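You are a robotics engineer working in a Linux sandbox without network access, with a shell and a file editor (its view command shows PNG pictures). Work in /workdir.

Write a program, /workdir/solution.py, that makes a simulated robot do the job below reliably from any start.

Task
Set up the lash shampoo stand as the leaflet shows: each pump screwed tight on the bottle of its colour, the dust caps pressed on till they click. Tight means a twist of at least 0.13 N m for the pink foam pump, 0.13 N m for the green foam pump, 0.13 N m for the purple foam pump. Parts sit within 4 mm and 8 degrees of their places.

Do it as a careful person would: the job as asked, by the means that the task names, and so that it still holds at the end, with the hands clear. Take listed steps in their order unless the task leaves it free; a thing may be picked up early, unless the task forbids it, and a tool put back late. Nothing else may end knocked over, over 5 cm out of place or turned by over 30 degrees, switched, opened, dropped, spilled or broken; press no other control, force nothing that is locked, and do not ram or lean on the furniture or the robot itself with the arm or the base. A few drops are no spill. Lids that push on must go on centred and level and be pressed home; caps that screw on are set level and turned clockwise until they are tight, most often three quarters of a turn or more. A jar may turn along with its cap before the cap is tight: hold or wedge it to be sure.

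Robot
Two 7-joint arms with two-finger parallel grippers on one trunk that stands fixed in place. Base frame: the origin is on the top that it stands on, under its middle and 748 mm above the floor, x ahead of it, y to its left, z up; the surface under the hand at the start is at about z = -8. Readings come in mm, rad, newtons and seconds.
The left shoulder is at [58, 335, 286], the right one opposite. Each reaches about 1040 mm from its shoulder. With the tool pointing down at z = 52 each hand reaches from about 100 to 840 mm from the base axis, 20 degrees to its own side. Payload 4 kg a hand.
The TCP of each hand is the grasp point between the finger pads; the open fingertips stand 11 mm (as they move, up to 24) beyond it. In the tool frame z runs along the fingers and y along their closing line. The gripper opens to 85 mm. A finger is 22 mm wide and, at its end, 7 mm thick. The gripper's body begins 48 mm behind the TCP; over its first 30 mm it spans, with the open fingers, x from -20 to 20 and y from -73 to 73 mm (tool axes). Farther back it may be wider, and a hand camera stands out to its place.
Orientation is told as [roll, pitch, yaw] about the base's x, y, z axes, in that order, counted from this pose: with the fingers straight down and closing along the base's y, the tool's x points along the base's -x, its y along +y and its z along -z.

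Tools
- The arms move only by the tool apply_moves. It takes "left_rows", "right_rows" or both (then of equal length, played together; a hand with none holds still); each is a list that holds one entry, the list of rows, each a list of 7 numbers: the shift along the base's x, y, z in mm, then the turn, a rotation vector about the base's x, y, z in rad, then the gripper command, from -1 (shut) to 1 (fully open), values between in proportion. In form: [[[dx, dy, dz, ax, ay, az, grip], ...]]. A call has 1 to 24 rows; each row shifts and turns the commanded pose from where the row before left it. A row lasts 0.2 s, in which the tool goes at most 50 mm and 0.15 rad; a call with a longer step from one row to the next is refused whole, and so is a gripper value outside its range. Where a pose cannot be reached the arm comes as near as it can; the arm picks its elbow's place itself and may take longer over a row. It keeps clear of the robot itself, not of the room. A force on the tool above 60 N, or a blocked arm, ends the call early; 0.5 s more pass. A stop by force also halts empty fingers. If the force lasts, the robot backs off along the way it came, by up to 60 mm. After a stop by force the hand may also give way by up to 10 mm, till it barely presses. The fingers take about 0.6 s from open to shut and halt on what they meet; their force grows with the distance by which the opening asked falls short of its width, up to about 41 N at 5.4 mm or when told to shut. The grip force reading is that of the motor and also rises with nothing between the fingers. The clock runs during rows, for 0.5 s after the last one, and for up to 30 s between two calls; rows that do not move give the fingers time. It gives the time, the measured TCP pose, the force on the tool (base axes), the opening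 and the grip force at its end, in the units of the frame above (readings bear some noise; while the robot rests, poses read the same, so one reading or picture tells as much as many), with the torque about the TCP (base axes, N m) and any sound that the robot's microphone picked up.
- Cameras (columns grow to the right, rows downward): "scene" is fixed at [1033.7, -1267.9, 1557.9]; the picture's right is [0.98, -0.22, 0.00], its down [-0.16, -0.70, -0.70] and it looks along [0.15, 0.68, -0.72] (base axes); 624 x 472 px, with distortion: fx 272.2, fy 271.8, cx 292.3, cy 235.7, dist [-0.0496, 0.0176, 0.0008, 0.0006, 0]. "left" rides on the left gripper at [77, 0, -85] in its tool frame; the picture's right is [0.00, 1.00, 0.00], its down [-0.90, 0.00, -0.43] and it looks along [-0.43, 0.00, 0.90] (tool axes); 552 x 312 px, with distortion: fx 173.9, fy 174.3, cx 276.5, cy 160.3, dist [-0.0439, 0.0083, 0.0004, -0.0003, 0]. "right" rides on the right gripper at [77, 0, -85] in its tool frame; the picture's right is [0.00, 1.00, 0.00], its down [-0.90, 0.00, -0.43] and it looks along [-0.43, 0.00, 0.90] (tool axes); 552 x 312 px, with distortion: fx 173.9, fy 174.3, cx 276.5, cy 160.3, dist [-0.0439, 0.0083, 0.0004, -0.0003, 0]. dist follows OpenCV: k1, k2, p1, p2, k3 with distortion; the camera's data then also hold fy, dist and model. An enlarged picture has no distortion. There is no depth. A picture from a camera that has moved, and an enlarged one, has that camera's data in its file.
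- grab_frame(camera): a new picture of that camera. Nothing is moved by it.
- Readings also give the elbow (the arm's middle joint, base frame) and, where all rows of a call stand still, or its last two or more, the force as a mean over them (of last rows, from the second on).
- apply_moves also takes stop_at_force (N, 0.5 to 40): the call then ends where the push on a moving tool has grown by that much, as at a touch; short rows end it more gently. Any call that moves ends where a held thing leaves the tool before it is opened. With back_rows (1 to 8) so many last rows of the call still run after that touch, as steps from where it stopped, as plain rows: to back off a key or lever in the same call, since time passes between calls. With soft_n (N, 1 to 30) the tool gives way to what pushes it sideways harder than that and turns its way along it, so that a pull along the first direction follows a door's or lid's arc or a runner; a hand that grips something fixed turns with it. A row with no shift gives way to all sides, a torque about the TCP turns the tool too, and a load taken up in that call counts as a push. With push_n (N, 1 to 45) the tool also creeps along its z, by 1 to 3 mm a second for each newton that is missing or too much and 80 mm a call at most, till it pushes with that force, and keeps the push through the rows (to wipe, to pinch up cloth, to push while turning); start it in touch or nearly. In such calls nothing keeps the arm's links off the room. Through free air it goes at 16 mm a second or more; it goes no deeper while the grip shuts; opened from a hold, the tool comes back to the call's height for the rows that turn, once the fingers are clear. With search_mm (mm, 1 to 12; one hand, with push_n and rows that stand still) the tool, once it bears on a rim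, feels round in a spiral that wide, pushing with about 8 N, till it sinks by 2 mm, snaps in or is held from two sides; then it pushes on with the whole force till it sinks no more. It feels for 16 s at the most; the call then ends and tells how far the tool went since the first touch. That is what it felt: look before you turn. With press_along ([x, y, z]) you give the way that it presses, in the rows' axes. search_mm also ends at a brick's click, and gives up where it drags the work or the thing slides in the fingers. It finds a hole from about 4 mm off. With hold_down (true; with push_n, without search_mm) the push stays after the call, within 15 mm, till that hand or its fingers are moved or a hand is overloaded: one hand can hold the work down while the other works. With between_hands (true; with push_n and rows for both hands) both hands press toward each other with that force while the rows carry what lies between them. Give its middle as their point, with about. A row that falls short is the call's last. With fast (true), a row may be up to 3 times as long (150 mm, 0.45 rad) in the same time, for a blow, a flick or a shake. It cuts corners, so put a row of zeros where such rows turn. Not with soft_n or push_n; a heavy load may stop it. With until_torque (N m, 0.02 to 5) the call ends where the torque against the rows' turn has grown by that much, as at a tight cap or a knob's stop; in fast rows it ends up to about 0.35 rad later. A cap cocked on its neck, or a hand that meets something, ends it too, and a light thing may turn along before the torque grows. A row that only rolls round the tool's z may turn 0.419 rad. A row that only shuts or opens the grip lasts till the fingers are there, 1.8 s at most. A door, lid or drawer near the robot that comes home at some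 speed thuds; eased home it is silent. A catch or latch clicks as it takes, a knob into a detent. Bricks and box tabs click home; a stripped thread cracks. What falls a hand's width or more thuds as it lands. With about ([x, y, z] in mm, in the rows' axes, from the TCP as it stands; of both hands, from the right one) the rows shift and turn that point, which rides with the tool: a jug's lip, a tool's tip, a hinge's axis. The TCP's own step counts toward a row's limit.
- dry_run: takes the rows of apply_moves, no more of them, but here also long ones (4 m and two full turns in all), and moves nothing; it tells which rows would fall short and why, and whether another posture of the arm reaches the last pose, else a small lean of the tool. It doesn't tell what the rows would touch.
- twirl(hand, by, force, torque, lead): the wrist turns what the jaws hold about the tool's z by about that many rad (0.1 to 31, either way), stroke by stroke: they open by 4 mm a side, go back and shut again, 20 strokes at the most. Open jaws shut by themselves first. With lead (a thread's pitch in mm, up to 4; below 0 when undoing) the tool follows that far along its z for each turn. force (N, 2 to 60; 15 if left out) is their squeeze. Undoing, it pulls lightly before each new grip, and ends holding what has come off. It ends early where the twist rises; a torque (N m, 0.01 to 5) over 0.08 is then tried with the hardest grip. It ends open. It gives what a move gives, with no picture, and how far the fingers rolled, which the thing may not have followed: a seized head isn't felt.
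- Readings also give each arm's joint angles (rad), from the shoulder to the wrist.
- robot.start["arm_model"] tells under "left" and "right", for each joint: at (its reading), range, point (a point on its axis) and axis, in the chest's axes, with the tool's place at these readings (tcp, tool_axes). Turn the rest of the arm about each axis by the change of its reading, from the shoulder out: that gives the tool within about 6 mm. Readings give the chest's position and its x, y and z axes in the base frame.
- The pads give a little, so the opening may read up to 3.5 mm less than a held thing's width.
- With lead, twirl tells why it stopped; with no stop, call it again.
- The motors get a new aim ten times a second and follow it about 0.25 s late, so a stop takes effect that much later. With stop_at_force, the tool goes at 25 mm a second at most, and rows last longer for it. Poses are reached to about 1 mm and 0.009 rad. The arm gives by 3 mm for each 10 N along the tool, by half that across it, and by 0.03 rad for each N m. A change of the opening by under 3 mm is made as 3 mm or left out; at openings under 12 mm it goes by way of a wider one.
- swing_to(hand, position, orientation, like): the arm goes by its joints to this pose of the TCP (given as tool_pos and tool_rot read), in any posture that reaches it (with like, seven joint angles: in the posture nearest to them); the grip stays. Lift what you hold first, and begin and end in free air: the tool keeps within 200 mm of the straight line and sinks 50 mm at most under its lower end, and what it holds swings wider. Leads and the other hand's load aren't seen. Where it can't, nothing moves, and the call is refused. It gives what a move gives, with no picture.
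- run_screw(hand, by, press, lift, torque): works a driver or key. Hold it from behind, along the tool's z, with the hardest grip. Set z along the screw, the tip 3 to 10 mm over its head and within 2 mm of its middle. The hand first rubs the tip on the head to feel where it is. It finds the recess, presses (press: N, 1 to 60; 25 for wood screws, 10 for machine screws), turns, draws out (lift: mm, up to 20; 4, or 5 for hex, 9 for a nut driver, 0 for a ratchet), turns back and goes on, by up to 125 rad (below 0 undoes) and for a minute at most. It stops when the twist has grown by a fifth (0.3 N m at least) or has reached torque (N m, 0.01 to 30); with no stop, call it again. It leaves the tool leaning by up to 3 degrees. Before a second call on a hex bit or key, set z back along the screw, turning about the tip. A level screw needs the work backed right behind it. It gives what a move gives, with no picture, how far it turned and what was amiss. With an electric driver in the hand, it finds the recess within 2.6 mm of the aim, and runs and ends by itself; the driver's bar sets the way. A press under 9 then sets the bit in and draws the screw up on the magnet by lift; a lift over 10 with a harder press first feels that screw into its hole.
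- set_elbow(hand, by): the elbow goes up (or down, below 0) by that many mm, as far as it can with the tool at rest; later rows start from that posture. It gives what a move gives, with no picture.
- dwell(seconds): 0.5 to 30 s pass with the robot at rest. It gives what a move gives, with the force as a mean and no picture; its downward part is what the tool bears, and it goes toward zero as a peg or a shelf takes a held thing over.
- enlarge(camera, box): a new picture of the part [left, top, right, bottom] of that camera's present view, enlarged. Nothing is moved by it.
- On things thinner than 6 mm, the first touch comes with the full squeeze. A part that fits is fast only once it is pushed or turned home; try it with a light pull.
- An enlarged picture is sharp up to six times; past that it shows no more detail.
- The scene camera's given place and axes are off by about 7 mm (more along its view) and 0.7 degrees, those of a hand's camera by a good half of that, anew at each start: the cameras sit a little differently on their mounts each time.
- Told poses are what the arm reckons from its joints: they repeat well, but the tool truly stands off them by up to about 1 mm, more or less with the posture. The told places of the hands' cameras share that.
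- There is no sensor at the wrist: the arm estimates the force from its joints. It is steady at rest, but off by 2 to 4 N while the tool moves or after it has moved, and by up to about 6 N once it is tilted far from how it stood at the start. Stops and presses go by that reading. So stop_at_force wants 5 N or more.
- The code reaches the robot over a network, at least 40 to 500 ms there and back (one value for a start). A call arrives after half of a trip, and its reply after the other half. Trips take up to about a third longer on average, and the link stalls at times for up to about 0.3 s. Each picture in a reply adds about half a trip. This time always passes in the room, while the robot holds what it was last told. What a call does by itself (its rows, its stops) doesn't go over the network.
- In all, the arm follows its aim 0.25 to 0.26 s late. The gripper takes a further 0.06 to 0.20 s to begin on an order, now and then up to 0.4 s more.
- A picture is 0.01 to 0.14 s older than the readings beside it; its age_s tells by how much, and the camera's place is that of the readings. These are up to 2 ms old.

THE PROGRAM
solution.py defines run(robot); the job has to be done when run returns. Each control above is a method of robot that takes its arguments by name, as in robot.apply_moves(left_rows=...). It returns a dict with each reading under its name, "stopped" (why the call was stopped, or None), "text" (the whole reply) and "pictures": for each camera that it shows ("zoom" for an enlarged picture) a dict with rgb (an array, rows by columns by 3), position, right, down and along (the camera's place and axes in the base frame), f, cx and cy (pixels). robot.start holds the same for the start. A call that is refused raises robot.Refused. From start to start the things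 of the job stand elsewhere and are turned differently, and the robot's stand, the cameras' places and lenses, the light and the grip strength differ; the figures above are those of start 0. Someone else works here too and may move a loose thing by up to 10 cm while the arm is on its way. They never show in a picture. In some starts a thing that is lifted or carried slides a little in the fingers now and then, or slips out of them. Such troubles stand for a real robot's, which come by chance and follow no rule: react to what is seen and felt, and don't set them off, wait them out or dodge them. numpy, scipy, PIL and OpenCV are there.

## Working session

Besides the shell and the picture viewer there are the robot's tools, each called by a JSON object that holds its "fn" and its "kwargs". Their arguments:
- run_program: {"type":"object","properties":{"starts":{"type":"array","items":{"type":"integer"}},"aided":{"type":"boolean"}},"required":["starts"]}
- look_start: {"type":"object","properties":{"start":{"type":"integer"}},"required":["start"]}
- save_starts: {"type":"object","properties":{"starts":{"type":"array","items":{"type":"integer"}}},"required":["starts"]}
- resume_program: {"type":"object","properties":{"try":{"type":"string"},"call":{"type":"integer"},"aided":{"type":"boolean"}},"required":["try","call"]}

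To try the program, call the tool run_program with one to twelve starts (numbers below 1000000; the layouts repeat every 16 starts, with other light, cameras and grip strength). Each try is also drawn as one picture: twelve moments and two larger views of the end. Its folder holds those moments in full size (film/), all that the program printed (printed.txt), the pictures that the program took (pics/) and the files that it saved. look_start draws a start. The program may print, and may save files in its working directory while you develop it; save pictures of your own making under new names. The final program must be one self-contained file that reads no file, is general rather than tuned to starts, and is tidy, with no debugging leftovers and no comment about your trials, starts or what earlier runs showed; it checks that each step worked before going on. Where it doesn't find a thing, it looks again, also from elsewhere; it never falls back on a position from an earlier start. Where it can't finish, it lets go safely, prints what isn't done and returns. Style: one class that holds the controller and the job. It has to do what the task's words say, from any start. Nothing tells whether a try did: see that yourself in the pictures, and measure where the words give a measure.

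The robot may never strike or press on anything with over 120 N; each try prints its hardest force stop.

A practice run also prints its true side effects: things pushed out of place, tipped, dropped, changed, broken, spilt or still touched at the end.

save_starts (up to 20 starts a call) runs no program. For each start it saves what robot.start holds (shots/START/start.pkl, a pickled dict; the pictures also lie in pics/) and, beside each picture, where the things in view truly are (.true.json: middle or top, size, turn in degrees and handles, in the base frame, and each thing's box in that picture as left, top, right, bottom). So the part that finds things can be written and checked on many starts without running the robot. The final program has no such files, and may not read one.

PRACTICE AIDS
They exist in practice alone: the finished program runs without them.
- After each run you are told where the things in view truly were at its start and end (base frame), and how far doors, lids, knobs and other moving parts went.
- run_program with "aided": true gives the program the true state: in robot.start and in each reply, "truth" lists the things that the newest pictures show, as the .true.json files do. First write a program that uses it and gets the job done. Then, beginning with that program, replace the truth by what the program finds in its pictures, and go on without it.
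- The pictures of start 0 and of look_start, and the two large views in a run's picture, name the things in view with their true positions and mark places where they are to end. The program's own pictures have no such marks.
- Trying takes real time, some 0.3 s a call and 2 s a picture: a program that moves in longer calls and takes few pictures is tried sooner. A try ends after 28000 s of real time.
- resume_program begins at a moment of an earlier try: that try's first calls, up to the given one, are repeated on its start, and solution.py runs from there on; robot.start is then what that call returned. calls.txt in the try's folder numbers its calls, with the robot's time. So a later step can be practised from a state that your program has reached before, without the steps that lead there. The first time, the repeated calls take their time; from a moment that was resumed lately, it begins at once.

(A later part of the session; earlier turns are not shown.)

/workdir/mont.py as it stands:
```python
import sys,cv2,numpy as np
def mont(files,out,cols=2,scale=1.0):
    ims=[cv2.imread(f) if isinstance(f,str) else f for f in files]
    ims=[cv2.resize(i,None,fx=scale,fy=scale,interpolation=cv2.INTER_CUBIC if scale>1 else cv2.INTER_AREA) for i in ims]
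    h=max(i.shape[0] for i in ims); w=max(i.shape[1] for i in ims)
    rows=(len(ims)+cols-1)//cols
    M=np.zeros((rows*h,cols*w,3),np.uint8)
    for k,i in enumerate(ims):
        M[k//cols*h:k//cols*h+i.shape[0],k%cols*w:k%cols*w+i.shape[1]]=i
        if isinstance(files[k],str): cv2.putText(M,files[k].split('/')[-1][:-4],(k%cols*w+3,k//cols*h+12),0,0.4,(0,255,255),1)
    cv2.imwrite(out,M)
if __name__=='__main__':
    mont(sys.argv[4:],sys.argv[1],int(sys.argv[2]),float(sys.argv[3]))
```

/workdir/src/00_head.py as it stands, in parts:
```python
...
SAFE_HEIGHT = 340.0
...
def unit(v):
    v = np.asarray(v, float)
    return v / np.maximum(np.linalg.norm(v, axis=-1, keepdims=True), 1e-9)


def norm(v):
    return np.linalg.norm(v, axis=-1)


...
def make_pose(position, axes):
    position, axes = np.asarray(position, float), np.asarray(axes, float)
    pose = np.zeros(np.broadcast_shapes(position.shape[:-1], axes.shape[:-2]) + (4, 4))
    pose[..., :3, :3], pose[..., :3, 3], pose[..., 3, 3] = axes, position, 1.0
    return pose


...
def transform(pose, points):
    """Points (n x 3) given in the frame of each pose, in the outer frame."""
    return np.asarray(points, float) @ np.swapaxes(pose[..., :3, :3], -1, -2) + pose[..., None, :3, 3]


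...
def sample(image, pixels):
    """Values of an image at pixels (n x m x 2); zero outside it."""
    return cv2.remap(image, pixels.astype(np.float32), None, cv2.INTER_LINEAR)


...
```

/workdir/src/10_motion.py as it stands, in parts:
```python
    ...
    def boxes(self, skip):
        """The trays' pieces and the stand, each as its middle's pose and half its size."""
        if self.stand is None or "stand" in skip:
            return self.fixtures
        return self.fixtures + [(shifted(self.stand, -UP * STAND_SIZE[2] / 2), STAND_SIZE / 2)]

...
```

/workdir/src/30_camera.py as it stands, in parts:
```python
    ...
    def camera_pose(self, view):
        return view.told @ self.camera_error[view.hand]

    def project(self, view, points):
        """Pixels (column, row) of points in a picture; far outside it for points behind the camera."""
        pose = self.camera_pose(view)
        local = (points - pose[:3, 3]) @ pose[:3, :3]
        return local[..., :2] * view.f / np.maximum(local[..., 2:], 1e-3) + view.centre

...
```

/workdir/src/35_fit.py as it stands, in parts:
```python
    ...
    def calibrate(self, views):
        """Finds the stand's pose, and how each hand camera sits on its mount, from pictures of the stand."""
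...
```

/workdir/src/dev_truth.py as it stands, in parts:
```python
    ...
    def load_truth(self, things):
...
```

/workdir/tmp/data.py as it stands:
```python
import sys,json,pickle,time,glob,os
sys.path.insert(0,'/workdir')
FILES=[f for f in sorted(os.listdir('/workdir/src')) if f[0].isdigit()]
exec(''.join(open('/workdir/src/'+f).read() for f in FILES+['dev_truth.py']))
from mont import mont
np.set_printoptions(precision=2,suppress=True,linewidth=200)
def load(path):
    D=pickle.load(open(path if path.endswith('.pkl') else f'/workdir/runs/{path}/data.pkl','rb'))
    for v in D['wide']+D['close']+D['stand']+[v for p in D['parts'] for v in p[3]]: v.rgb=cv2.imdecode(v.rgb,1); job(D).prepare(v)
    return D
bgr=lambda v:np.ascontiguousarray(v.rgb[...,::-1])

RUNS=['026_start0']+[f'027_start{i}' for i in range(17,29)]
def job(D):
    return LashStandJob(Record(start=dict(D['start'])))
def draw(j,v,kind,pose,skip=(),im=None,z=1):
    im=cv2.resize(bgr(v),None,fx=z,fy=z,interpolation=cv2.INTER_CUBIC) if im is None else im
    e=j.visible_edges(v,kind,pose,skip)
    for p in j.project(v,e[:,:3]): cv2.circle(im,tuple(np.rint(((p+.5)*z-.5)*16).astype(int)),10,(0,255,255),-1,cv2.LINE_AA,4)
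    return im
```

{"fn": "run_program", "kwargs": {"starts": [45,62,47,32,33,36,37,40,42], "aided": true}}

```text
start 45: the program ran to its end; ended at 165 s after 179 calls; force stops 0; side effects: none; picture: runs/028_start45/film.png
truly, at the start (base frame, mm): foamer stand middle [530.0, -30.0, 14.0], turned 167.0 degrees; pink foamer bottle middle [371.0, -184.0, 52.0], turned 35.0 degrees; green foamer bottle middle [230.0, -217.0, 52.0], turned 67.0 degrees; purple foamer bottle middle [288.0, -299.0, 52.0], turned -105.0 degrees; cleansing brush middle [267.0, -244.0, 53.0], turned 54.0 degrees; cleansing brush middle [314.0, -180.0, 53.0], turned 54.0 degrees; pink foam pump middle [691.0, 209.0, 23.0], turned 105.0 degrees; clear dust cap middle [756.0, 122.0, 21.0], turned 22.0 degrees; green foam pump middle [583.0, 321.0, 16.0], turned 62.0 degrees; clear dust cap middle [641.0, 59.0, 15.0], turned -10.0 degrees; purple foam pump middle [761.0, 386.0, 24.0], turned 62.0 degrees; clear dust cap middle [810.0, 190.0, 21.0], turned 153.0 degrees; lash shampoo stand leaflet middle [262.0, 142.0, 131.0], turned 51.0 degrees; pump tray middle [686.0, 217.0, 39.0], turned 51.0 degrees; bottle tray middle [339.0, -248.0, 13.0], turned 54.0 degrees
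truly, at the end (base frame, mm): foamer stand middle [530.0, -30.0, 14.0], turned 167.0 degrees; pink foamer bottle middle [371.0, -184.0, 52.0], turned 35.0 degrees; green foamer bottle middle [230.0, -217.0, 52.0], turned 67.0 degrees; purple foamer bottle middle [288.0, -299.0, 52.0], turned -105.0 degrees; cleansing brush middle [267.0, -244.0, 53.0], turned 54.0 degrees; cleansing brush middle [314.0, -180.0, 53.0], turned 54.0 degrees; pink foam pump middle [691.0, 209.0, 23.0], turned 105.0 degrees; clear dust cap middle [756.0, 122.0, 21.0], turned 22.0 degrees; green foam pump middle [583.0, 321.0, 16.0], turned 62.0 degrees; clear dust cap middle [641.0, 59.0, 15.0], turned -10.0 degrees; purple foam pump middle [761.0, 386.0, 24.0], turned 62.0 degrees; clear dust cap middle [810.0, 190.0, 21.0], turned 153.0 degrees; pink staff t-shirt middle [341.0, 620.0, 47.0], its own corners (two of the hem, then the upper outer ends) [[419.0, 567.0, 7.0], [321.0, 612.0, 5.0], [485.0, 669.0, 15.0], [357.0, 530.0, 4.0]], the middle of its top edge [276.0, 715.0, 8.0], 12% lying open; linen tub middle [349.0, 643.0, 41.0], turned 51.0 degrees
truly, parts that move: blonde brow powder case lid turns from 0 (shut) to 105 (open) degrees: 13.3 at the start, 13.3 to 13.3 on the way, 13.3 at the end; rose blush compact lid turns from 0 (shut) to 105 (open) degrees: -0 at the start, -0 to -0 on the way, -0 at the end; nude eye palette lid turns from 0 (shut) to 105 (open) degrees: 101.6 at the start, 101.6 to 101.6 on the way, 101.6 at the end
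32 10 165.2

start 62: the program ran to its end; ended at 153 s after 180 calls; force stops 0; side effects: none; picture: runs/028_start62/film.png
truly, at the start (base frame, mm): foamer stand middle [476.0, -63.0, 8.0], turned -48.0 degrees; pink foamer bottle middle [353.0, -209.0, 46.0], turned 54.0 degrees; green foamer bottle middle [272.0, -140.0, 46.0], turned -142.0 degrees; purple foamer bottle middle [198.0, -234.0, 46.0], turned -149.0 degrees; cleansing brush middle [228.0, -273.0, 47.0], turned 54.0 degrees; pink foam pump middle [610.0, 263.0, 16.0], turned -123.0 degrees; clear dust cap middle [641.0, 68.0, 9.0], turned 86.0 degrees; green foam pump middle [671.0, 356.0, 17.0], turned -2.0 degrees; clear dust cap middle [701.0, 16.0, 9.0], turned 73.0 degrees; purple foam pump middle [811.0, 407.0, 11.0], turned -121.0 degrees; clear dust cap middle [794.0, 213.0, 15.0], turned -72.0 degrees; lash shampoo stand leaflet middle [286.0, 128.0, 125.0], turned 51.0 degrees; bottle tray middle [300.0, -276.0, 7.0], turned 54.0 degrees; pump tray middle [698.0, 210.0, 33.0], turned 50.0 degrees
truly, at the end (base frame, mm): foamer stand middle [476.0, -63.0, 8.0], turned -48.0 degrees; pink foamer bottle middle [353.0, -209.0, 46.0], turned 54.0 degrees; green foamer bottle middle [272.0, -140.0, 46.0], turned -142.0 degrees; purple foamer bottle middle [198.0, -234.0, 46.0], turned -149.0 degrees; cleansing brush middle [228.0, -273.0, 47.0], turned 54.0 degrees; pink foam pump middle [610.0, 263.0, 16.0], turned -123.0 degrees; clear dust cap middle [641.0, 68.0, 9.0], turned 86.0 degrees; green foam pump middle [671.0, 356.0, 17.0], turned -2.0 degrees; clear dust cap middle [701.0, 16.0, 9.0], turned 73.0 degrees; purple foam pump middle [811.0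, 407.0, 11.0], turned -121.0 degrees; clear dust cap middle [794.0, 213.0, 15.0], turned -72.0 degrees; pink staff t-shirt middle [356.0, 614.0, 41.0], its own corners (two of the hem, then the upper outer ends) [[433.0, 561.0, 0.0], [335.0, 606.0, -1.0], [500.0, 662.0, 9.0], [371.0, 524.0, -2.0]], the middle of its top edge [291.0, 710.0, 2.0], 12% lying open; linen tub middle [364.0, 637.0, 35.0], turned 50.0 degrees; bottle tray middle [300.0, -276.0, 7.0], turned 54.0 degrees
truly, parts that move: blonde brow powder case lid turns from 0 (shut) to 105 (open) degrees: -0 at the start, -0 to -0 on the way, -0 at the end; rose blush compact lid turns from 0 (shut) to 105 (open) degrees: -0 at the start, -0 to -0 on the way, -0 at the end; nude eye palette lid turns from 0 (shut) to 105 (open) degrees: 97.4 at the start, 97.4 to 97.4 on the way, 97.4 at the end
32 10 153.2

start 47: the program ran to its end; ended at 159 s after 178 calls; force stops 0; side effects: none; picture: runs/028_start47/film.png
truly, at the start (base frame, mm): foamer stand middle [652.0, 202.0, 7.0], turned 132.0 degrees; pink foamer bottle middle [554.0, -63.0, 44.0], turned 8.0 degrees; green foamer bottle middle [806.0, -116.0, 44.0], turned -40.0 degrees; purple foamer bottle middle [763.0, -25.0, 44.0], turned -26.0 degrees; cleansing brush middle [637.0, -170.0, 46.0], turned 104.0 degrees; cleansing brush middle [618.0, -92.0, 46.0], turned 104.0 degrees; pink foam pump middle [476.0, 527.0, 15.0], turned -59.0 degrees; clear dust cap middle [651.0, 408.0, 14.0], turned 137.0 degrees; green foam pump middle [609.0, 519.0, 15.0], turned -28.0 degrees; clear dust cap middle [726.0, 450.0, 14.0], turned 17.0 degrees; purple foam pump middle [511.0, 387.0, 22.0], turned 49.0 degrees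; clear dust cap middle [669.0, 577.0, 14.0], turned 91.0 degrees; pump tray middle [610.0, 503.0, 32.0], turned 91.0 degrees; lash shampoo stand leaflet middle [338.0, 170.0, 124.0], turned 88.0 degrees
truly, at the end (base frame, mm): foamer stand middle [652.0, 202.0, 7.0], turned 132.0 degrees; pink foamer bottle middle [554.0, -63.0, 44.0], turned 8.0 degrees; green foamer bottle middle [806.0, -116.0, 44.0], turned -40.0 degrees; purple foamer bottle middle [763.0, -25.0, 44.0], turned -26.0 degrees; cleansing brush middle [637.0, -170.0, 46.0], turned 104.0 degrees; cleansing brush middle [618.0, -92.0, 46.0], turned 104.0 degrees; pink foam pump middle [476.0, 527.0, 15.0], turned -59.0 degrees; clear dust cap middle [651.0, 408.0, 14.0], turned 137.0 degrees; green foam pump middle [609.0, 519.0, 15.0], turned -28.0 degrees; clear dust cap middle [726.0, 450.0, 14.0], turned 17.0 degrees; purple foam pump middle [511.0, 387.0, 22.0], turned 49.0 degrees; clear dust cap middle [669.0, 577.0, 14.0], turned 91.0 degrees; pink staff t-shirt middle [75.0, 554.0, 40.0], its own corners (two of the hem, then the upper outer ends) [[168.0, 571.0, -1.0], [66.0, 534.0, -3.0], [143.0, 690.0, 8.0], [150.0, 501.0, -3.0]], the middle of its top edge [-38.0, 576.0, 1.0], 12% lying open; linen tub middle [65.0, 576.0, 33.0], turned 95.0 degrees; pump tray middle [610.0, 503.0, 32.0], turned 91.0 degrees
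32 10 159.5

start 32: the program ran to its end; ended at 161 s after 180 calls; force stops 0; side effects: none; picture: runs/028_start32/film.png
truly, at the start (base frame, mm): foamer stand middle [460.0, -53.0, 8.0], turned -64.0 degrees; pink foamer bottle middle [366.0, -166.0, 45.0], turned 146.0 degrees; green foamer bottle middle [418.0, -305.0, 45.0], turned 46.0 degrees; purple foamer bottle middle [239.0, -175.0, 45.0], turned -148.0 degrees; cleansing brush middle [252.0, -246.0, 47.0], turned 49.0 degrees; cleansing brush middle [305.0, -186.0, 47.0], turned 49.0 degrees; pink foam pump middle [836.0, 364.0, 17.0], turned -125.0 degrees; clear dust cap middle [645.0, 1.0, 9.0], turned 4.0 degrees; green foam pump middle [544.0, 366.0, 17.0], turned -15.0 degrees; clear dust cap middle [742.0, 120.0, 15.0], turned 68.0 degrees; purple foam pump middle [641.0, 204.0, 16.0], turned -23.0 degrees; clear dust cap middle [781.0, 159.0, 15.0], turned 126.0 degrees; bottle tray middle [324.0, -255.0, 7.0], turned 49.0 degrees; lash shampoo stand leaflet middle [253.0, 150.0, 124.0], turned 43.0 degrees; pump tray middle [673.0, 182.0, 33.0], turned 48.0 degrees; pink staff t-shirt middle [344.0, 597.0, 40.0], its own corners (two of the hem, then the upper outer ends) [[420.0, 541.0, 0.0], [324.0, 590.0, -2.0], [490.0, 640.0, 8.0], [356.0, 507.0, -2.0]], the middle of its top edge [283.0, 695.0, 1.0], 12% lying open
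truly, at the end (base frame, mm): foamer stand middle [460.0, -53.0, 8.0], turned -64.0 degrees; pink foamer bottle middle [366.0, -166.0, 45.0], turned 146.0 degrees; green foamer bottle middle [418.0, -305.0, 45.0], turned 46.0 degrees; purple foamer bottle middle [239.0, -175.0, 45.0], turned -148.0 degrees; cleansing brush middle [252.0, -246.0, 47.0], turned 49.0 degrees; cleansing brush middle [305.0, -186.0, 47.0], turned 49.0 degrees; pink foam pump middle [836.0, 364.0, 17.0], turned -125.0 degrees; clear dust cap middle [645.0, 1.0, 9.0], turned 4.0 degrees; green foam pump middle [544.0, 366.0, 17.0], turned -15.0 degrees; clear dust cap middle [742.0, 120.0, 15.0], turned 68.0 degrees; purple foam pump middle [641.0, 204.0, 16.0], turned -23.0 degrees; clear dust cap middle [781.0, 159.0, 15.0], turned 126.0 degrees; pink staff t-shirt middle [344.0, 597.0, 40.0], its own corners (two of the hem, then the upper outer ends) [[420.0, 541.0, 0.0], [324.0, 590.0, -2.0], [490.0, 640.0, 8.0], [356.0, 507.0, -2.0]], the middle of its top edge [283.0, 695.0, 1.0], 12% lying open; linen tub middle [353.0, 620.0, 34.0], turned 48.0 degrees
truly, parts that move: blonde brow powder case lid turns from 0 (shut) to 105 (open) degrees: -0 at the start, -0 to -0 on the way, -0 at the end; rose blush compact lid turns from 0 (shut) to 105 (open) degrees: -0 at the start, -0 to -0 on the way, -0 at the end; nude eye palette lid turns from 0 (shut) to 105 (open) degrees: 105 at the start, 105 to 105 on the way, 105 at the end
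32 10 161.3

start 33: the program ran to its end; ended at 180 s after 178 calls; force stops 0; side effects: none; picture: runs/028_start33/film.png
truly, at the start (base frame, mm): foamer stand middle [489.0, -35.0, 11.0], turned 59.0 degrees; pink foamer bottle middle [155.0, -199.0, 48.0], turned 99.0 degrees; green foamer bottle middle [265.0, -316.0, 48.0], turned 75.0 degrees; purple foamer bottle middle [377.0, -270.0, 48.0], turned 168.0 degrees; cleansing brush middle [221.0, -186.0, 50.0], turned 41.0 degrees; cleansing brush middle [282.0, -134.0, 50.0], turned 41.0 degrees; pink foam pump middle [768.0, 318.0, 13.0], turned 119.0 degrees; clear dust cap middle [674.0, 140.0, 18.0], turned -30.0 degrees; green foam pump middle [706.0, 243.0, 26.0], turned 176.0 degrees; clear dust cap middle [720.0, 98.0, 18.0], turned 145.0 degrees; purple foam pump middle [607.0, 112.0, 26.0], turned -3.0 degrees; clear dust cap middle [816.0, 165.0, 18.0], turned -150.0 degrees; bottle tray middle [291.0, -206.0, 10.0], turned 41.0 degrees; lash shampoo stand leaflet middle [233.0, 162.0, 128.0], turned 41.0 degrees; pump tray middle [695.0, 199.0, 36.0], turned 43.0 degrees
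truly, at the end (base frame, mm): foamer stand middle [489.0, -35.0, 11.0], turned 59.0 degrees; green foamer bottle middle [265.0, -316.0, 48.0], turned 75.0 degrees; purple foamer bottle middle [377.0, -270.0, 48.0], turned 168.0 degrees; cleansing brush middle [282.0, -134.0, 50.0], turned 41.0 degrees; pink foam pump middle [768.0, 318.0, 13.0], turned 119.0 degrees; clear dust cap middle [674.0, 140.0, 18.0], turned -30.0 degrees; green foam pump middle [706.0, 243.0, 26.0], turned 176.0 degrees; clear dust cap middle [720.0, 98.0, 18.0], turned 145.0 degrees; purple foam pump middle [607.0, 112.0, 26.0], turned -3.0 degrees; clear dust cap middle [816.0, 165.0, 18.0], turned -150.0 degrees; pink staff t-shirt middle [403.0, 641.0, 44.0], its own corners (two of the hem, then the upper outer ends) [[474.0, 578.0, 3.0], [382.0, 636.0, 1.0], [552.0, 672.0, 12.0], [408.0, 550.0, 1.0]], the middle of its top edge [351.0, 743.0, 5.0], 12% lying open; linen tub middle [414.0, 662.0, 37.0], turned 43.0 degrees
truly, parts that move: blonde brow powder case lid turns from 0 (shut) to 105 (open) degrees: -0 at the start, -0 to -0 on the way, -0 at the end; rose blush compact lid turns from 0 (shut) to 105 (open) degrees: -0 at the start, -0 to -0 on the way, -0 at the end; nude eye palette lid turns from 0 (shut) to 105 (open) degrees: 105 at the start, 105 to 105 on the way, 105 at the end
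32 10 179.9

start 36: the program ran to its end; ended at 138 s after 196 calls; force stops 0; side effects: none; picture: runs/028_start36/film.png
truly, at the start (base frame, mm): foamer stand middle [514.0, 90.0, 14.0], turned -112.0 degrees; pink foamer bottle middle [531.0, -129.0, 51.0], turned 40.0 degrees; green foamer bottle middle [473.0, -237.0, 51.0], turned 85.0 degrees; purple foamer bottle middle [530.0, -298.0, 51.0], turned -151.0 degrees; cleansing brush middle [433.0, -226.0, 53.0], turned 82.0 degrees; cleansing brush middle [445.0, -147.0, 53.0], turned 82.0 degrees; pink foam pump middle [537.0, 360.0, 22.0], turned 83.0 degrees; clear dust cap middle [649.0, 330.0, 21.0], turned 59.0 degrees; green foam pump middle [557.0, 437.0, 22.0], turned 104.0 degrees; clear dust cap middle [661.0, 403.0, 21.0], turned -93.0 degrees; purple foam pump middle [440.0, 321.0, 31.0], turned 69.0 degrees; clear dust cap middle [664.0, 475.0, 21.0], turned -88.0 degrees; bottle tray middle [499.0, -195.0, 13.0], turned 82.0 degrees; pump tray middle [557.0, 420.0, 39.0], turned 84.0 degrees; lash shampoo stand leaflet middle [252.0, 198.0, 130.0], turned 84.0 degrees
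truly, at the end (base frame, mm): foamer stand middle [514.0, 90.0, 14.0], turned -112.0 degrees; pink foamer bottle middle [531.0, -129.0, 51.0], turned 40.0 degrees; green foamer bottle middle [473.0, -237.0, 51.0], turned 85.0 degrees; purple foamer bottle middle [530.0, -298.0, 51.0], turned -151.0 degrees; cleansing brush middle [445.0, -147.0, 53.0], turned 82.0 degrees; pink foam pump middle [537.0, 360.0, 22.0], turned 83.0 degrees; clear dust cap middle [649.0, 330.0, 21.0], turned 59.0 degrees; green foam pump middle [557.0, 437.0, 22.0], turned 104.0 degrees; clear dust cap middle [661.0, 403.0, 21.0], turned -93.0 degrees; purple foam pump middle [440.0, 321.0, 31.0], turned 69.0 degrees; clear dust cap middle [664.0, 475.0, 21.0], turned -88.0 degrees; pink staff t-shirt middle [47.0, 564.0, 46.0], its own corners (two of the hem, then the upper outer ends) [[141.0, 563.0, 6.0], [35.0, 546.0, 4.0], [140.0, 684.0, 14.0], [110.0, 498.0, 4.0]], the middle of its top edge [-60.0, 607.0, 7.0], 12% lying open; pump tray middle [557.0, 420.0, 39.0], turned 84.0 degrees; blonde brow powder case lid middle [412.0, 872.0, 130.0], turned to -0.0 degrees (shut 0.0, open 105.0); blonde brow powder case middle [411.0, 872.0, 123.0], turned 84.0 degrees; lash shampoo stand leaflet middle [252.0, 198.0, 130.0], turned 84.0 degrees
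truly, parts that move: blonde brow powder case lid turns from 0 (shut) to 105 (open) degrees: -0 at the start, -0 to -0 on the way, -0 at the end; rose blush compact lid turns from 0 (shut) to 105 (open) degrees: -0 at the start, -0 to -0 on the way, -0 at the end; nude eye palette lid turns from 0 (shut) to 105 (open) degrees: 95.3 at the start, 95.3 to 95.3 on the way, 95.3 at the end
32 6 138.4

start 37: the program ran to its end; ended at 193 s after 198 calls; force stops 0; side effects: none; picture: runs/028_start37/film.png
truly, at the start (base frame, mm): foamer stand middle [592.0, 127.0, 14.0], turned -92.0 degrees; pink foamer bottle middle [561.0, -91.0, 51.0], turned 90.0 degrees; green foamer bottle middle [638.0, -259.0, 51.0], turned -104.0 degrees; purple foamer bottle middle [553.0, -271.0, 51.0], turned -80.0 degrees; cleansing brush middle [489.0, -204.0, 53.0], turned 83.0 degrees; cleansing brush middle [499.0, -124.0, 53.0], turned 83.0 degrees; pink foam pump middle [602.0, 374.0, 22.0], turned 85.0 degrees; clear dust cap middle [653.0, 335.0, 21.0], turned 75.0 degrees; green foam pump middle [621.0, 444.0, 22.0], turned 135.0 degrees; clear dust cap middle [707.0, 343.0, 21.0], turned -110.0 degrees; purple foam pump middle [487.0, 473.0, 22.0], turned 18.0 degrees; clear dust cap middle [742.0, 457.0, 21.0], turned 113.0 degrees; blonde brow powder case lid middle [454.0, 857.0, 130.0], turned to -0.0 degrees (shut 0.0, open 105.0); blonde brow powder case middle [453.0, 857.0, 123.0], turned 84.0 degrees; lash shampoo stand leaflet middle [289.0, 92.0, 131.0], turned 88.0 degrees; bottle tray middle [553.0, -171.0, 13.0], turned 83.0 degrees
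truly, at the end (base frame, mm): foamer stand middle [592.0, 127.0, 14.0], turned -92.0 degrees; pink foamer bottle middle [561.0, -91.0, 51.0], turned 90.0 degrees; green foamer bottle middle [638.0, -259.0, 51.0], turned -104.0 degrees; purple foamer bottle middle [553.0, -271.0, 51.0], turned -80.0 degrees; cleansing brush middle [489.0, -204.0, 53.0], turned 83.0 degrees; cleansing brush middle [499.0, -124.0, 53.0], turned 83.0 degrees; pink foam pump middle [602.0, 374.0, 22.0], turned 85.0 degrees; clear dust cap middle [653.0, 335.0, 21.0], turned 75.0 degrees; green foam pump middle [621.0, 444.0, 22.0], turned 135.0 degrees; clear dust cap middle [707.0, 343.0, 21.0], turned -110.0 degrees; purple foam pump middle [487.0, 473.0, 22.0], turned 18.0 degrees; clear dust cap middle [742.0, 457.0, 21.0], turned 113.0 degrees; pink staff t-shirt middle [88.0, 550.0, 47.0], its own corners (two of the hem, then the upper outer ends) [[183.0, 548.0, 6.0], [76.0, 532.0, 4.0], [181.0, 670.0, 15.0], [151.0, 483.0, 4.0]], the middle of its top edge [-18.0, 593.0, 8.0], 12% lying open; linen tub middle [82.0, 573.0, 40.0], turned 84.0 degrees; blonde brow powder case lid middle [454.0, 857.0, 130.0], turned to -0.0 degrees (shut 0.0, open 105.0); blonde brow powder case middle [453.0, 857.0, 123.0], turned 84.0 degrees
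truly, parts that move: blonde brow powder case lid turns from 0 (shut) to 105 (open) degrees: -0 at the start, -0 to -0 on the way, -0 at the end; rose blush compact lid turns from 0 (shut) to 105 (open) degrees: -0 at the start, -0 to -0 on the way, -0 at the end; nude eye palette lid turns from 0 (shut) to 105 (open) degrees: 99.1 at the start, 99.1 to 99.1 on the way, 99.1 at the end
32 9 193.2

start 40: the program ran to its end; ended at 189 s after 179 calls; force stops 0; side effects: none; picture: runs/028_start40/film.png
truly, at the start (base frame, mm): foamer stand middle [434.0, 20.0, 8.0], turned 105.0 degrees; pink foamer bottle middle [305.0, -201.0, 45.0], turned 36.0 degrees; green foamer bottle middle [142.0, -154.0, 45.0], turned 24.0 degrees; purple foamer bottle middle [289.0, -328.0, 45.0], turned 51.0 degrees; pink foam pump middle [596.0, 301.0, 16.0], turned -51.0 degrees; clear dust cap middle [624.0, 125.0, 15.0], turned 61.0 degrees; green foam pump middle [657.0, 251.0, 16.0], turned -3.0 degrees; clear dust cap middle [622.0, 24.0, 9.0], turned 139.0 degrees; purple foam pump middle [783.0, 147.0, 23.0], turned 172.0 degrees; clear dust cap middle [736.0, 171.0, 15.0], turned -17.0 degrees; lash shampoo stand leaflet middle [261.0, 206.0, 124.0], turned 44.0 degrees; bottle tray middle [245.0, -207.0, 7.0], turned 51.0 degrees; pump tray middle [663.0, 226.0, 33.0], turned 50.0 degrees
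truly, at the end (base frame, mm): foamer stand middle [434.0, 20.0, 8.0], turned 105.0 degrees; pink foamer bottle middle [305.0, -201.0, 45.0], turned 36.0 degrees; green foamer bottle middle [142.0, -154.0, 45.0], turned 24.0 degrees; purple foamer bottle middle [289.0, -328.0, 45.0], turned 51.0 degrees; pink foam pump middle [596.0, 301.0, 16.0], turned -51.0 degrees; clear dust cap middle [624.0, 125.0, 15.0], turned 61.0 degrees; green foam pump middle [657.0, 251.0, 16.0], turned -3.0 degrees; clear dust cap middle [622.0, 24.0, 9.0], turned 139.0 degrees; purple foam pump middle [783.0, 147.0, 23.0], turned 172.0 degrees; clear dust cap middle [736.0, 171.0, 15.0], turned -17.0 degrees; pink staff t-shirt middle [324.0, 651.0, 40.0], its own corners (two of the hem, then the upper outer ends) [[398.0, 592.0, 0.0], [303.0, 645.0, -2.0], [472.0, 689.0, 8.0], [333.0, 560.0, -2.0]], the middle of its top edge [267.0, 751.0, 1.0], 12% lying open; linen tub middle [334.0, 673.0, 34.0], turned 46.0 degrees; lash shampoo stand leaflet middle [261.0, 206.0, 124.0], turned 44.0 degrees
truly, parts that move: blonde brow powder case lid turns from 0 (shut) to 105 (open) degrees: -0 at the start, -0 to -0 on the way, -0 at the end; rose blush compact lid turns from 0 (shut) to 105 (open) degrees: 13.5 at the start, 13.5 to 13.5 on the way, 13.5 at the end; nude eye palette lid turns from 0 (shut) to 105 (open) degrees: 95.5 at the start, 95.5 to 95.5 on the way, 95.5 at the end
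32 10 189.1

start 42: the program ran to its end; ended at 177 s after 180 calls; force stops 0; side effects: none; picture: runs/028_start42/film.png
truly, at the start (base frame, mm): foamer stand middle [502.0, -58.0, 15.0], turned 26.0 degrees; pink foamer bottle middle [322.0, -404.0, 52.0], turned -12.0 degrees; green foamer bottle middle [342.0, -182.0, 52.0], turned 20.0 degrees; purple foamer bottle middle [419.0, -324.0, 52.0], turned 59.0 degrees; cleansing brush middle [255.0, -287.0, 54.0], turned 46.0 degrees; cleansing brush middle [310.0, -229.0, 54.0], turned 46.0 degrees; pink foam pump middle [701.0, 337.0, 30.0], turned -162.0 degrees; clear dust cap middle [807.0, 126.0, 22.0], turned -67.0 degrees; green foam pump middle [687.0, 139.0, 23.0], turned 101.0 degrees; purple foam pump middle [777.0, 227.0, 22.0], turned 161.0 degrees; clear dust cap middle [774.0, 57.0, 22.0], turned 6.0 degrees; lash shampoo stand leaflet middle [291.0, 135.0, 131.0], turned 45.0 degrees; bottle tray middle [326.0, -299.0, 14.0], turned 46.0 degrees; pump tray middle [714.0, 165.0, 40.0], turned 48.0 degrees
truly, at the end (base frame, mm): foamer stand middle [502.0, -58.0, 15.0], turned 26.0 degrees; pink foamer bottle middle [322.0, -404.0, 52.0], turned -12.0 degrees; green foamer bottle middle [342.0, -182.0, 52.0], turned 20.0 degrees; purple foamer bottle middle [419.0, -324.0, 52.0], turned 59.0 degrees; cleansing brush middle [310.0, -229.0, 54.0], turned 46.0 degrees; pink foam pump middle [701.0, 337.0, 30.0], turned -162.0 degrees; clear dust cap middle [807.0, 126.0, 22.0], turned -67.0 degrees; green foam pump middle [687.0, 139.0, 23.0], turned 101.0 degrees; purple foam pump middle [777.0, 227.0, 22.0], turned 161.0 degrees; clear dust cap middle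 [774.0, 57.0, 22.0], turned 6.0 degrees; pink staff t-shirt middle [397.0, 582.0, 47.0], its own corners (two of the hem, then the upper outer ends) [[472.0, 524.0, 7.0], [377.0, 575.0, 5.0], [544.0, 622.0, 15.0], [408.0, 491.0, 5.0]], the middle of its top edge [338.0, 680.0, 8.0], 12% lying open; linen tub middle [407.0, 604.0, 41.0], turned 47.0 degrees; bottle tray middle [326.0, -299.0, 14.0], turned 46.0 degrees
truly, parts that move: rose blush compact lid turns from 0 (shut) to 105 (open) degrees: 6.6 at the start, 6.6 to 6.6 on the way, 6.6 at the end; blonde brow powder case lid turns from 0 (shut) to 105 (open) degrees: -0 at the start, -0 to -0 on the way, -0 at the end; nude eye palette lid turns from 0 (shut) to 105 (open) degrees: 100.2 at the start, 100.2 to 100.2 on the way, 100.2 at the end
32 10 176.8
```

```bash
cd /workdir && cat >> tmp/data.py <<'E'
RUNS2=[f'028_start{i}' for i in (45,62,47,32,33,36,37,40,42)]
E
cat > src/38_depth.py <<'E'
    # ------------------------------------------------------------------ obstacles

    def depth_view(self, pair):
        """Depths along the view, where there is enough to see, from two pictures side by side."""
        first, second = (self.camera_pose(view) for view in pair)
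        right = unit(second[:3, 3] - first[:3, 3])
        down = unit(np.cross(first[:3, 2], right))
        axes = np.stack([right, down, np.cross(right, down)], 1)
        view = Record(**vars(pair[0]))
        view.told = make_pose(first[:3, 3], axes) @ np.linalg.inv(self.camera_error[view.hand])
        rays = self.rays(view, np.dstack(np.meshgrid(np.arange(-64.0, 552), np.arange(312.0))))
        pixels = [self.project(each, pose[:3, 3] + rays) for each, pose in zip(pair, (first, second))]
        images = [sample(cv2.GaussianBlur(each.rgb, (0, 0), 0.7), where) for each, where in zip(pair, pixels)]
        matcher = cv2.StereoSGBM_create(0, 64, 5, P1=150, P2=1500, disp12MaxDiff=1, preFilterCap=31, uniquenessRatio=15,
                                        speckleWindowSize=60, speckleRange=1, mode=cv2.STEREO_SGBM_MODE_HH)
        shift = matcher.compute(*images)[:, 64:] / 16
        edges = sample(view.edges, pixels[0][:, 64:])
        usable = (shift > 4) & (norm(edges) - edges[..., 0] > 2 * (4 * view.noise) ** 2)
        usable &= cv2.erode(sample(view.clear, pixels[0][:, 64:]), np.ones((7, 7))) > 0.9
        view.depth = np.where(usable, view.f * norm(second[:3, 3] - first[:3, 3]) / np.maximum(shift, 1), 0).astype(np.float32)
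        return view

    def obstacle_points(self, pairs):
        """Points above the table on which two places of the camera agree."""
        views = [self.depth_view(pair) for pair in pairs]
        clouds = []
        for view in views:
            rows, columns = np.nonzero(view.depth)
            local = np.column_stack([(np.stack([columns, rows], 1) - view.centre) / view.f, np.ones(len(rows))])
            clouds.append(transform(self.camera_pose(view), local * view.depth[rows, columns, None]))
        points = np.vstack(clouds)
        points = points[(points[:, 2] > self.table + 35) & (points[:, 2] < SAFE_HEIGHT - 30) & (norm(points[:, :2]) < 1300)]
        agree, deny = np.zeros(len(points)), np.zeros(len(points))
        for view in views:
            columns, rows = np.rint(np.clip(self.project(view, points), -1, 600)).astype(int).T
            seen = np.flatnonzero((columns >= 0) & (columns < 552) & (rows >= 0) & (rows < 312))
            depth = (points[seen] - view.told[:3, 3]) @ view.told[:3, 2]
            found = view.depth[rows[seen], columns[seen]]
            miss = (found - depth) / (6 + (depth / 130) ** 2)
            agree[seen] += (found > 0) & (np.abs(miss) < 1)
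            deny[seen] += miss > 3
        return points[(agree >= 2) & (agree > 2 * deny)]

E
cat > tmp/t_depth.py <<'E'
exec(open('/workdir/tmp/data.py').read())
ims=[]
for r in RUNS2[2:8]:
    D=load(r); j=job(D); j.load_truth(D['truth']); W=D['wide']; pairs=list(zip(W[::2],W[1::2]))
    if len(sys.argv)>1: j.calibrate(D['stand'])
    t=time.time(); P=j.obstacle_points(pairs); 
    pose,half=j.leaflet; l=(P-pose[:3,3])@pose[:3,:3]; on=(abs(l[:,:2])<half[:2]).all(1)&(abs(l[:,2])<40)
    print(r,len(P),'%.1fs'%(time.time()-t),np.percentile(l[on,2],[1,10,50,90,99]))
    H=np.zeros((300,260)); c=((P[:,:2]-(-100,-550))/5).astype(int); ok=((c>=0)&(c<(260,300))).all(1); np.maximum.at(H,(c[ok,1],c[ok,0]),P[ok,2]-j.table)
    im=cv2.applyColorMap(np.uint8(np.clip(H*.85,0,255)),cv2.COLORMAP_TURBO); im[H==0]=0; im=cv2.resize(im,None,fx=2,fy=2,interpolation=0)
    for pose,half in j.boxes([])+[j.leaflet]:
        q=transform(pose,np.array([(-1,-1,1),(1,-1,1),(1,1,1),(-1,1,1)])*half); cv2.polylines(im,[((q[:,:2]-(-100,-550))/2.5).astype(np.int32)],True,(255,255,255),1)
    ims.append(im)
mont(ims,'/workdir/tmp/m.png',3,1)
E
python3 tmp/t_depth.py
```

```text
028_start47 34577 1.4s [-18.2  -14.92  -9.56  -2.14   3.28]
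028_start32 61956 1.3s [-17.28 -12.45  -5.94   0.37   5.18]
028_start33 61818 1.3s [-11.67  -7.37  -1.85   4.84   9.86]
028_start36 49451 1.3s [-13.09 -10.73  -5.25   0.39   6.87]
028_start37 56891 1.3s [-12.36  -9.35  -1.91   2.47   6.12]
028_start40 64420 1.3s [-17.82 -13.98  -6.11   0.24   5.09]
```

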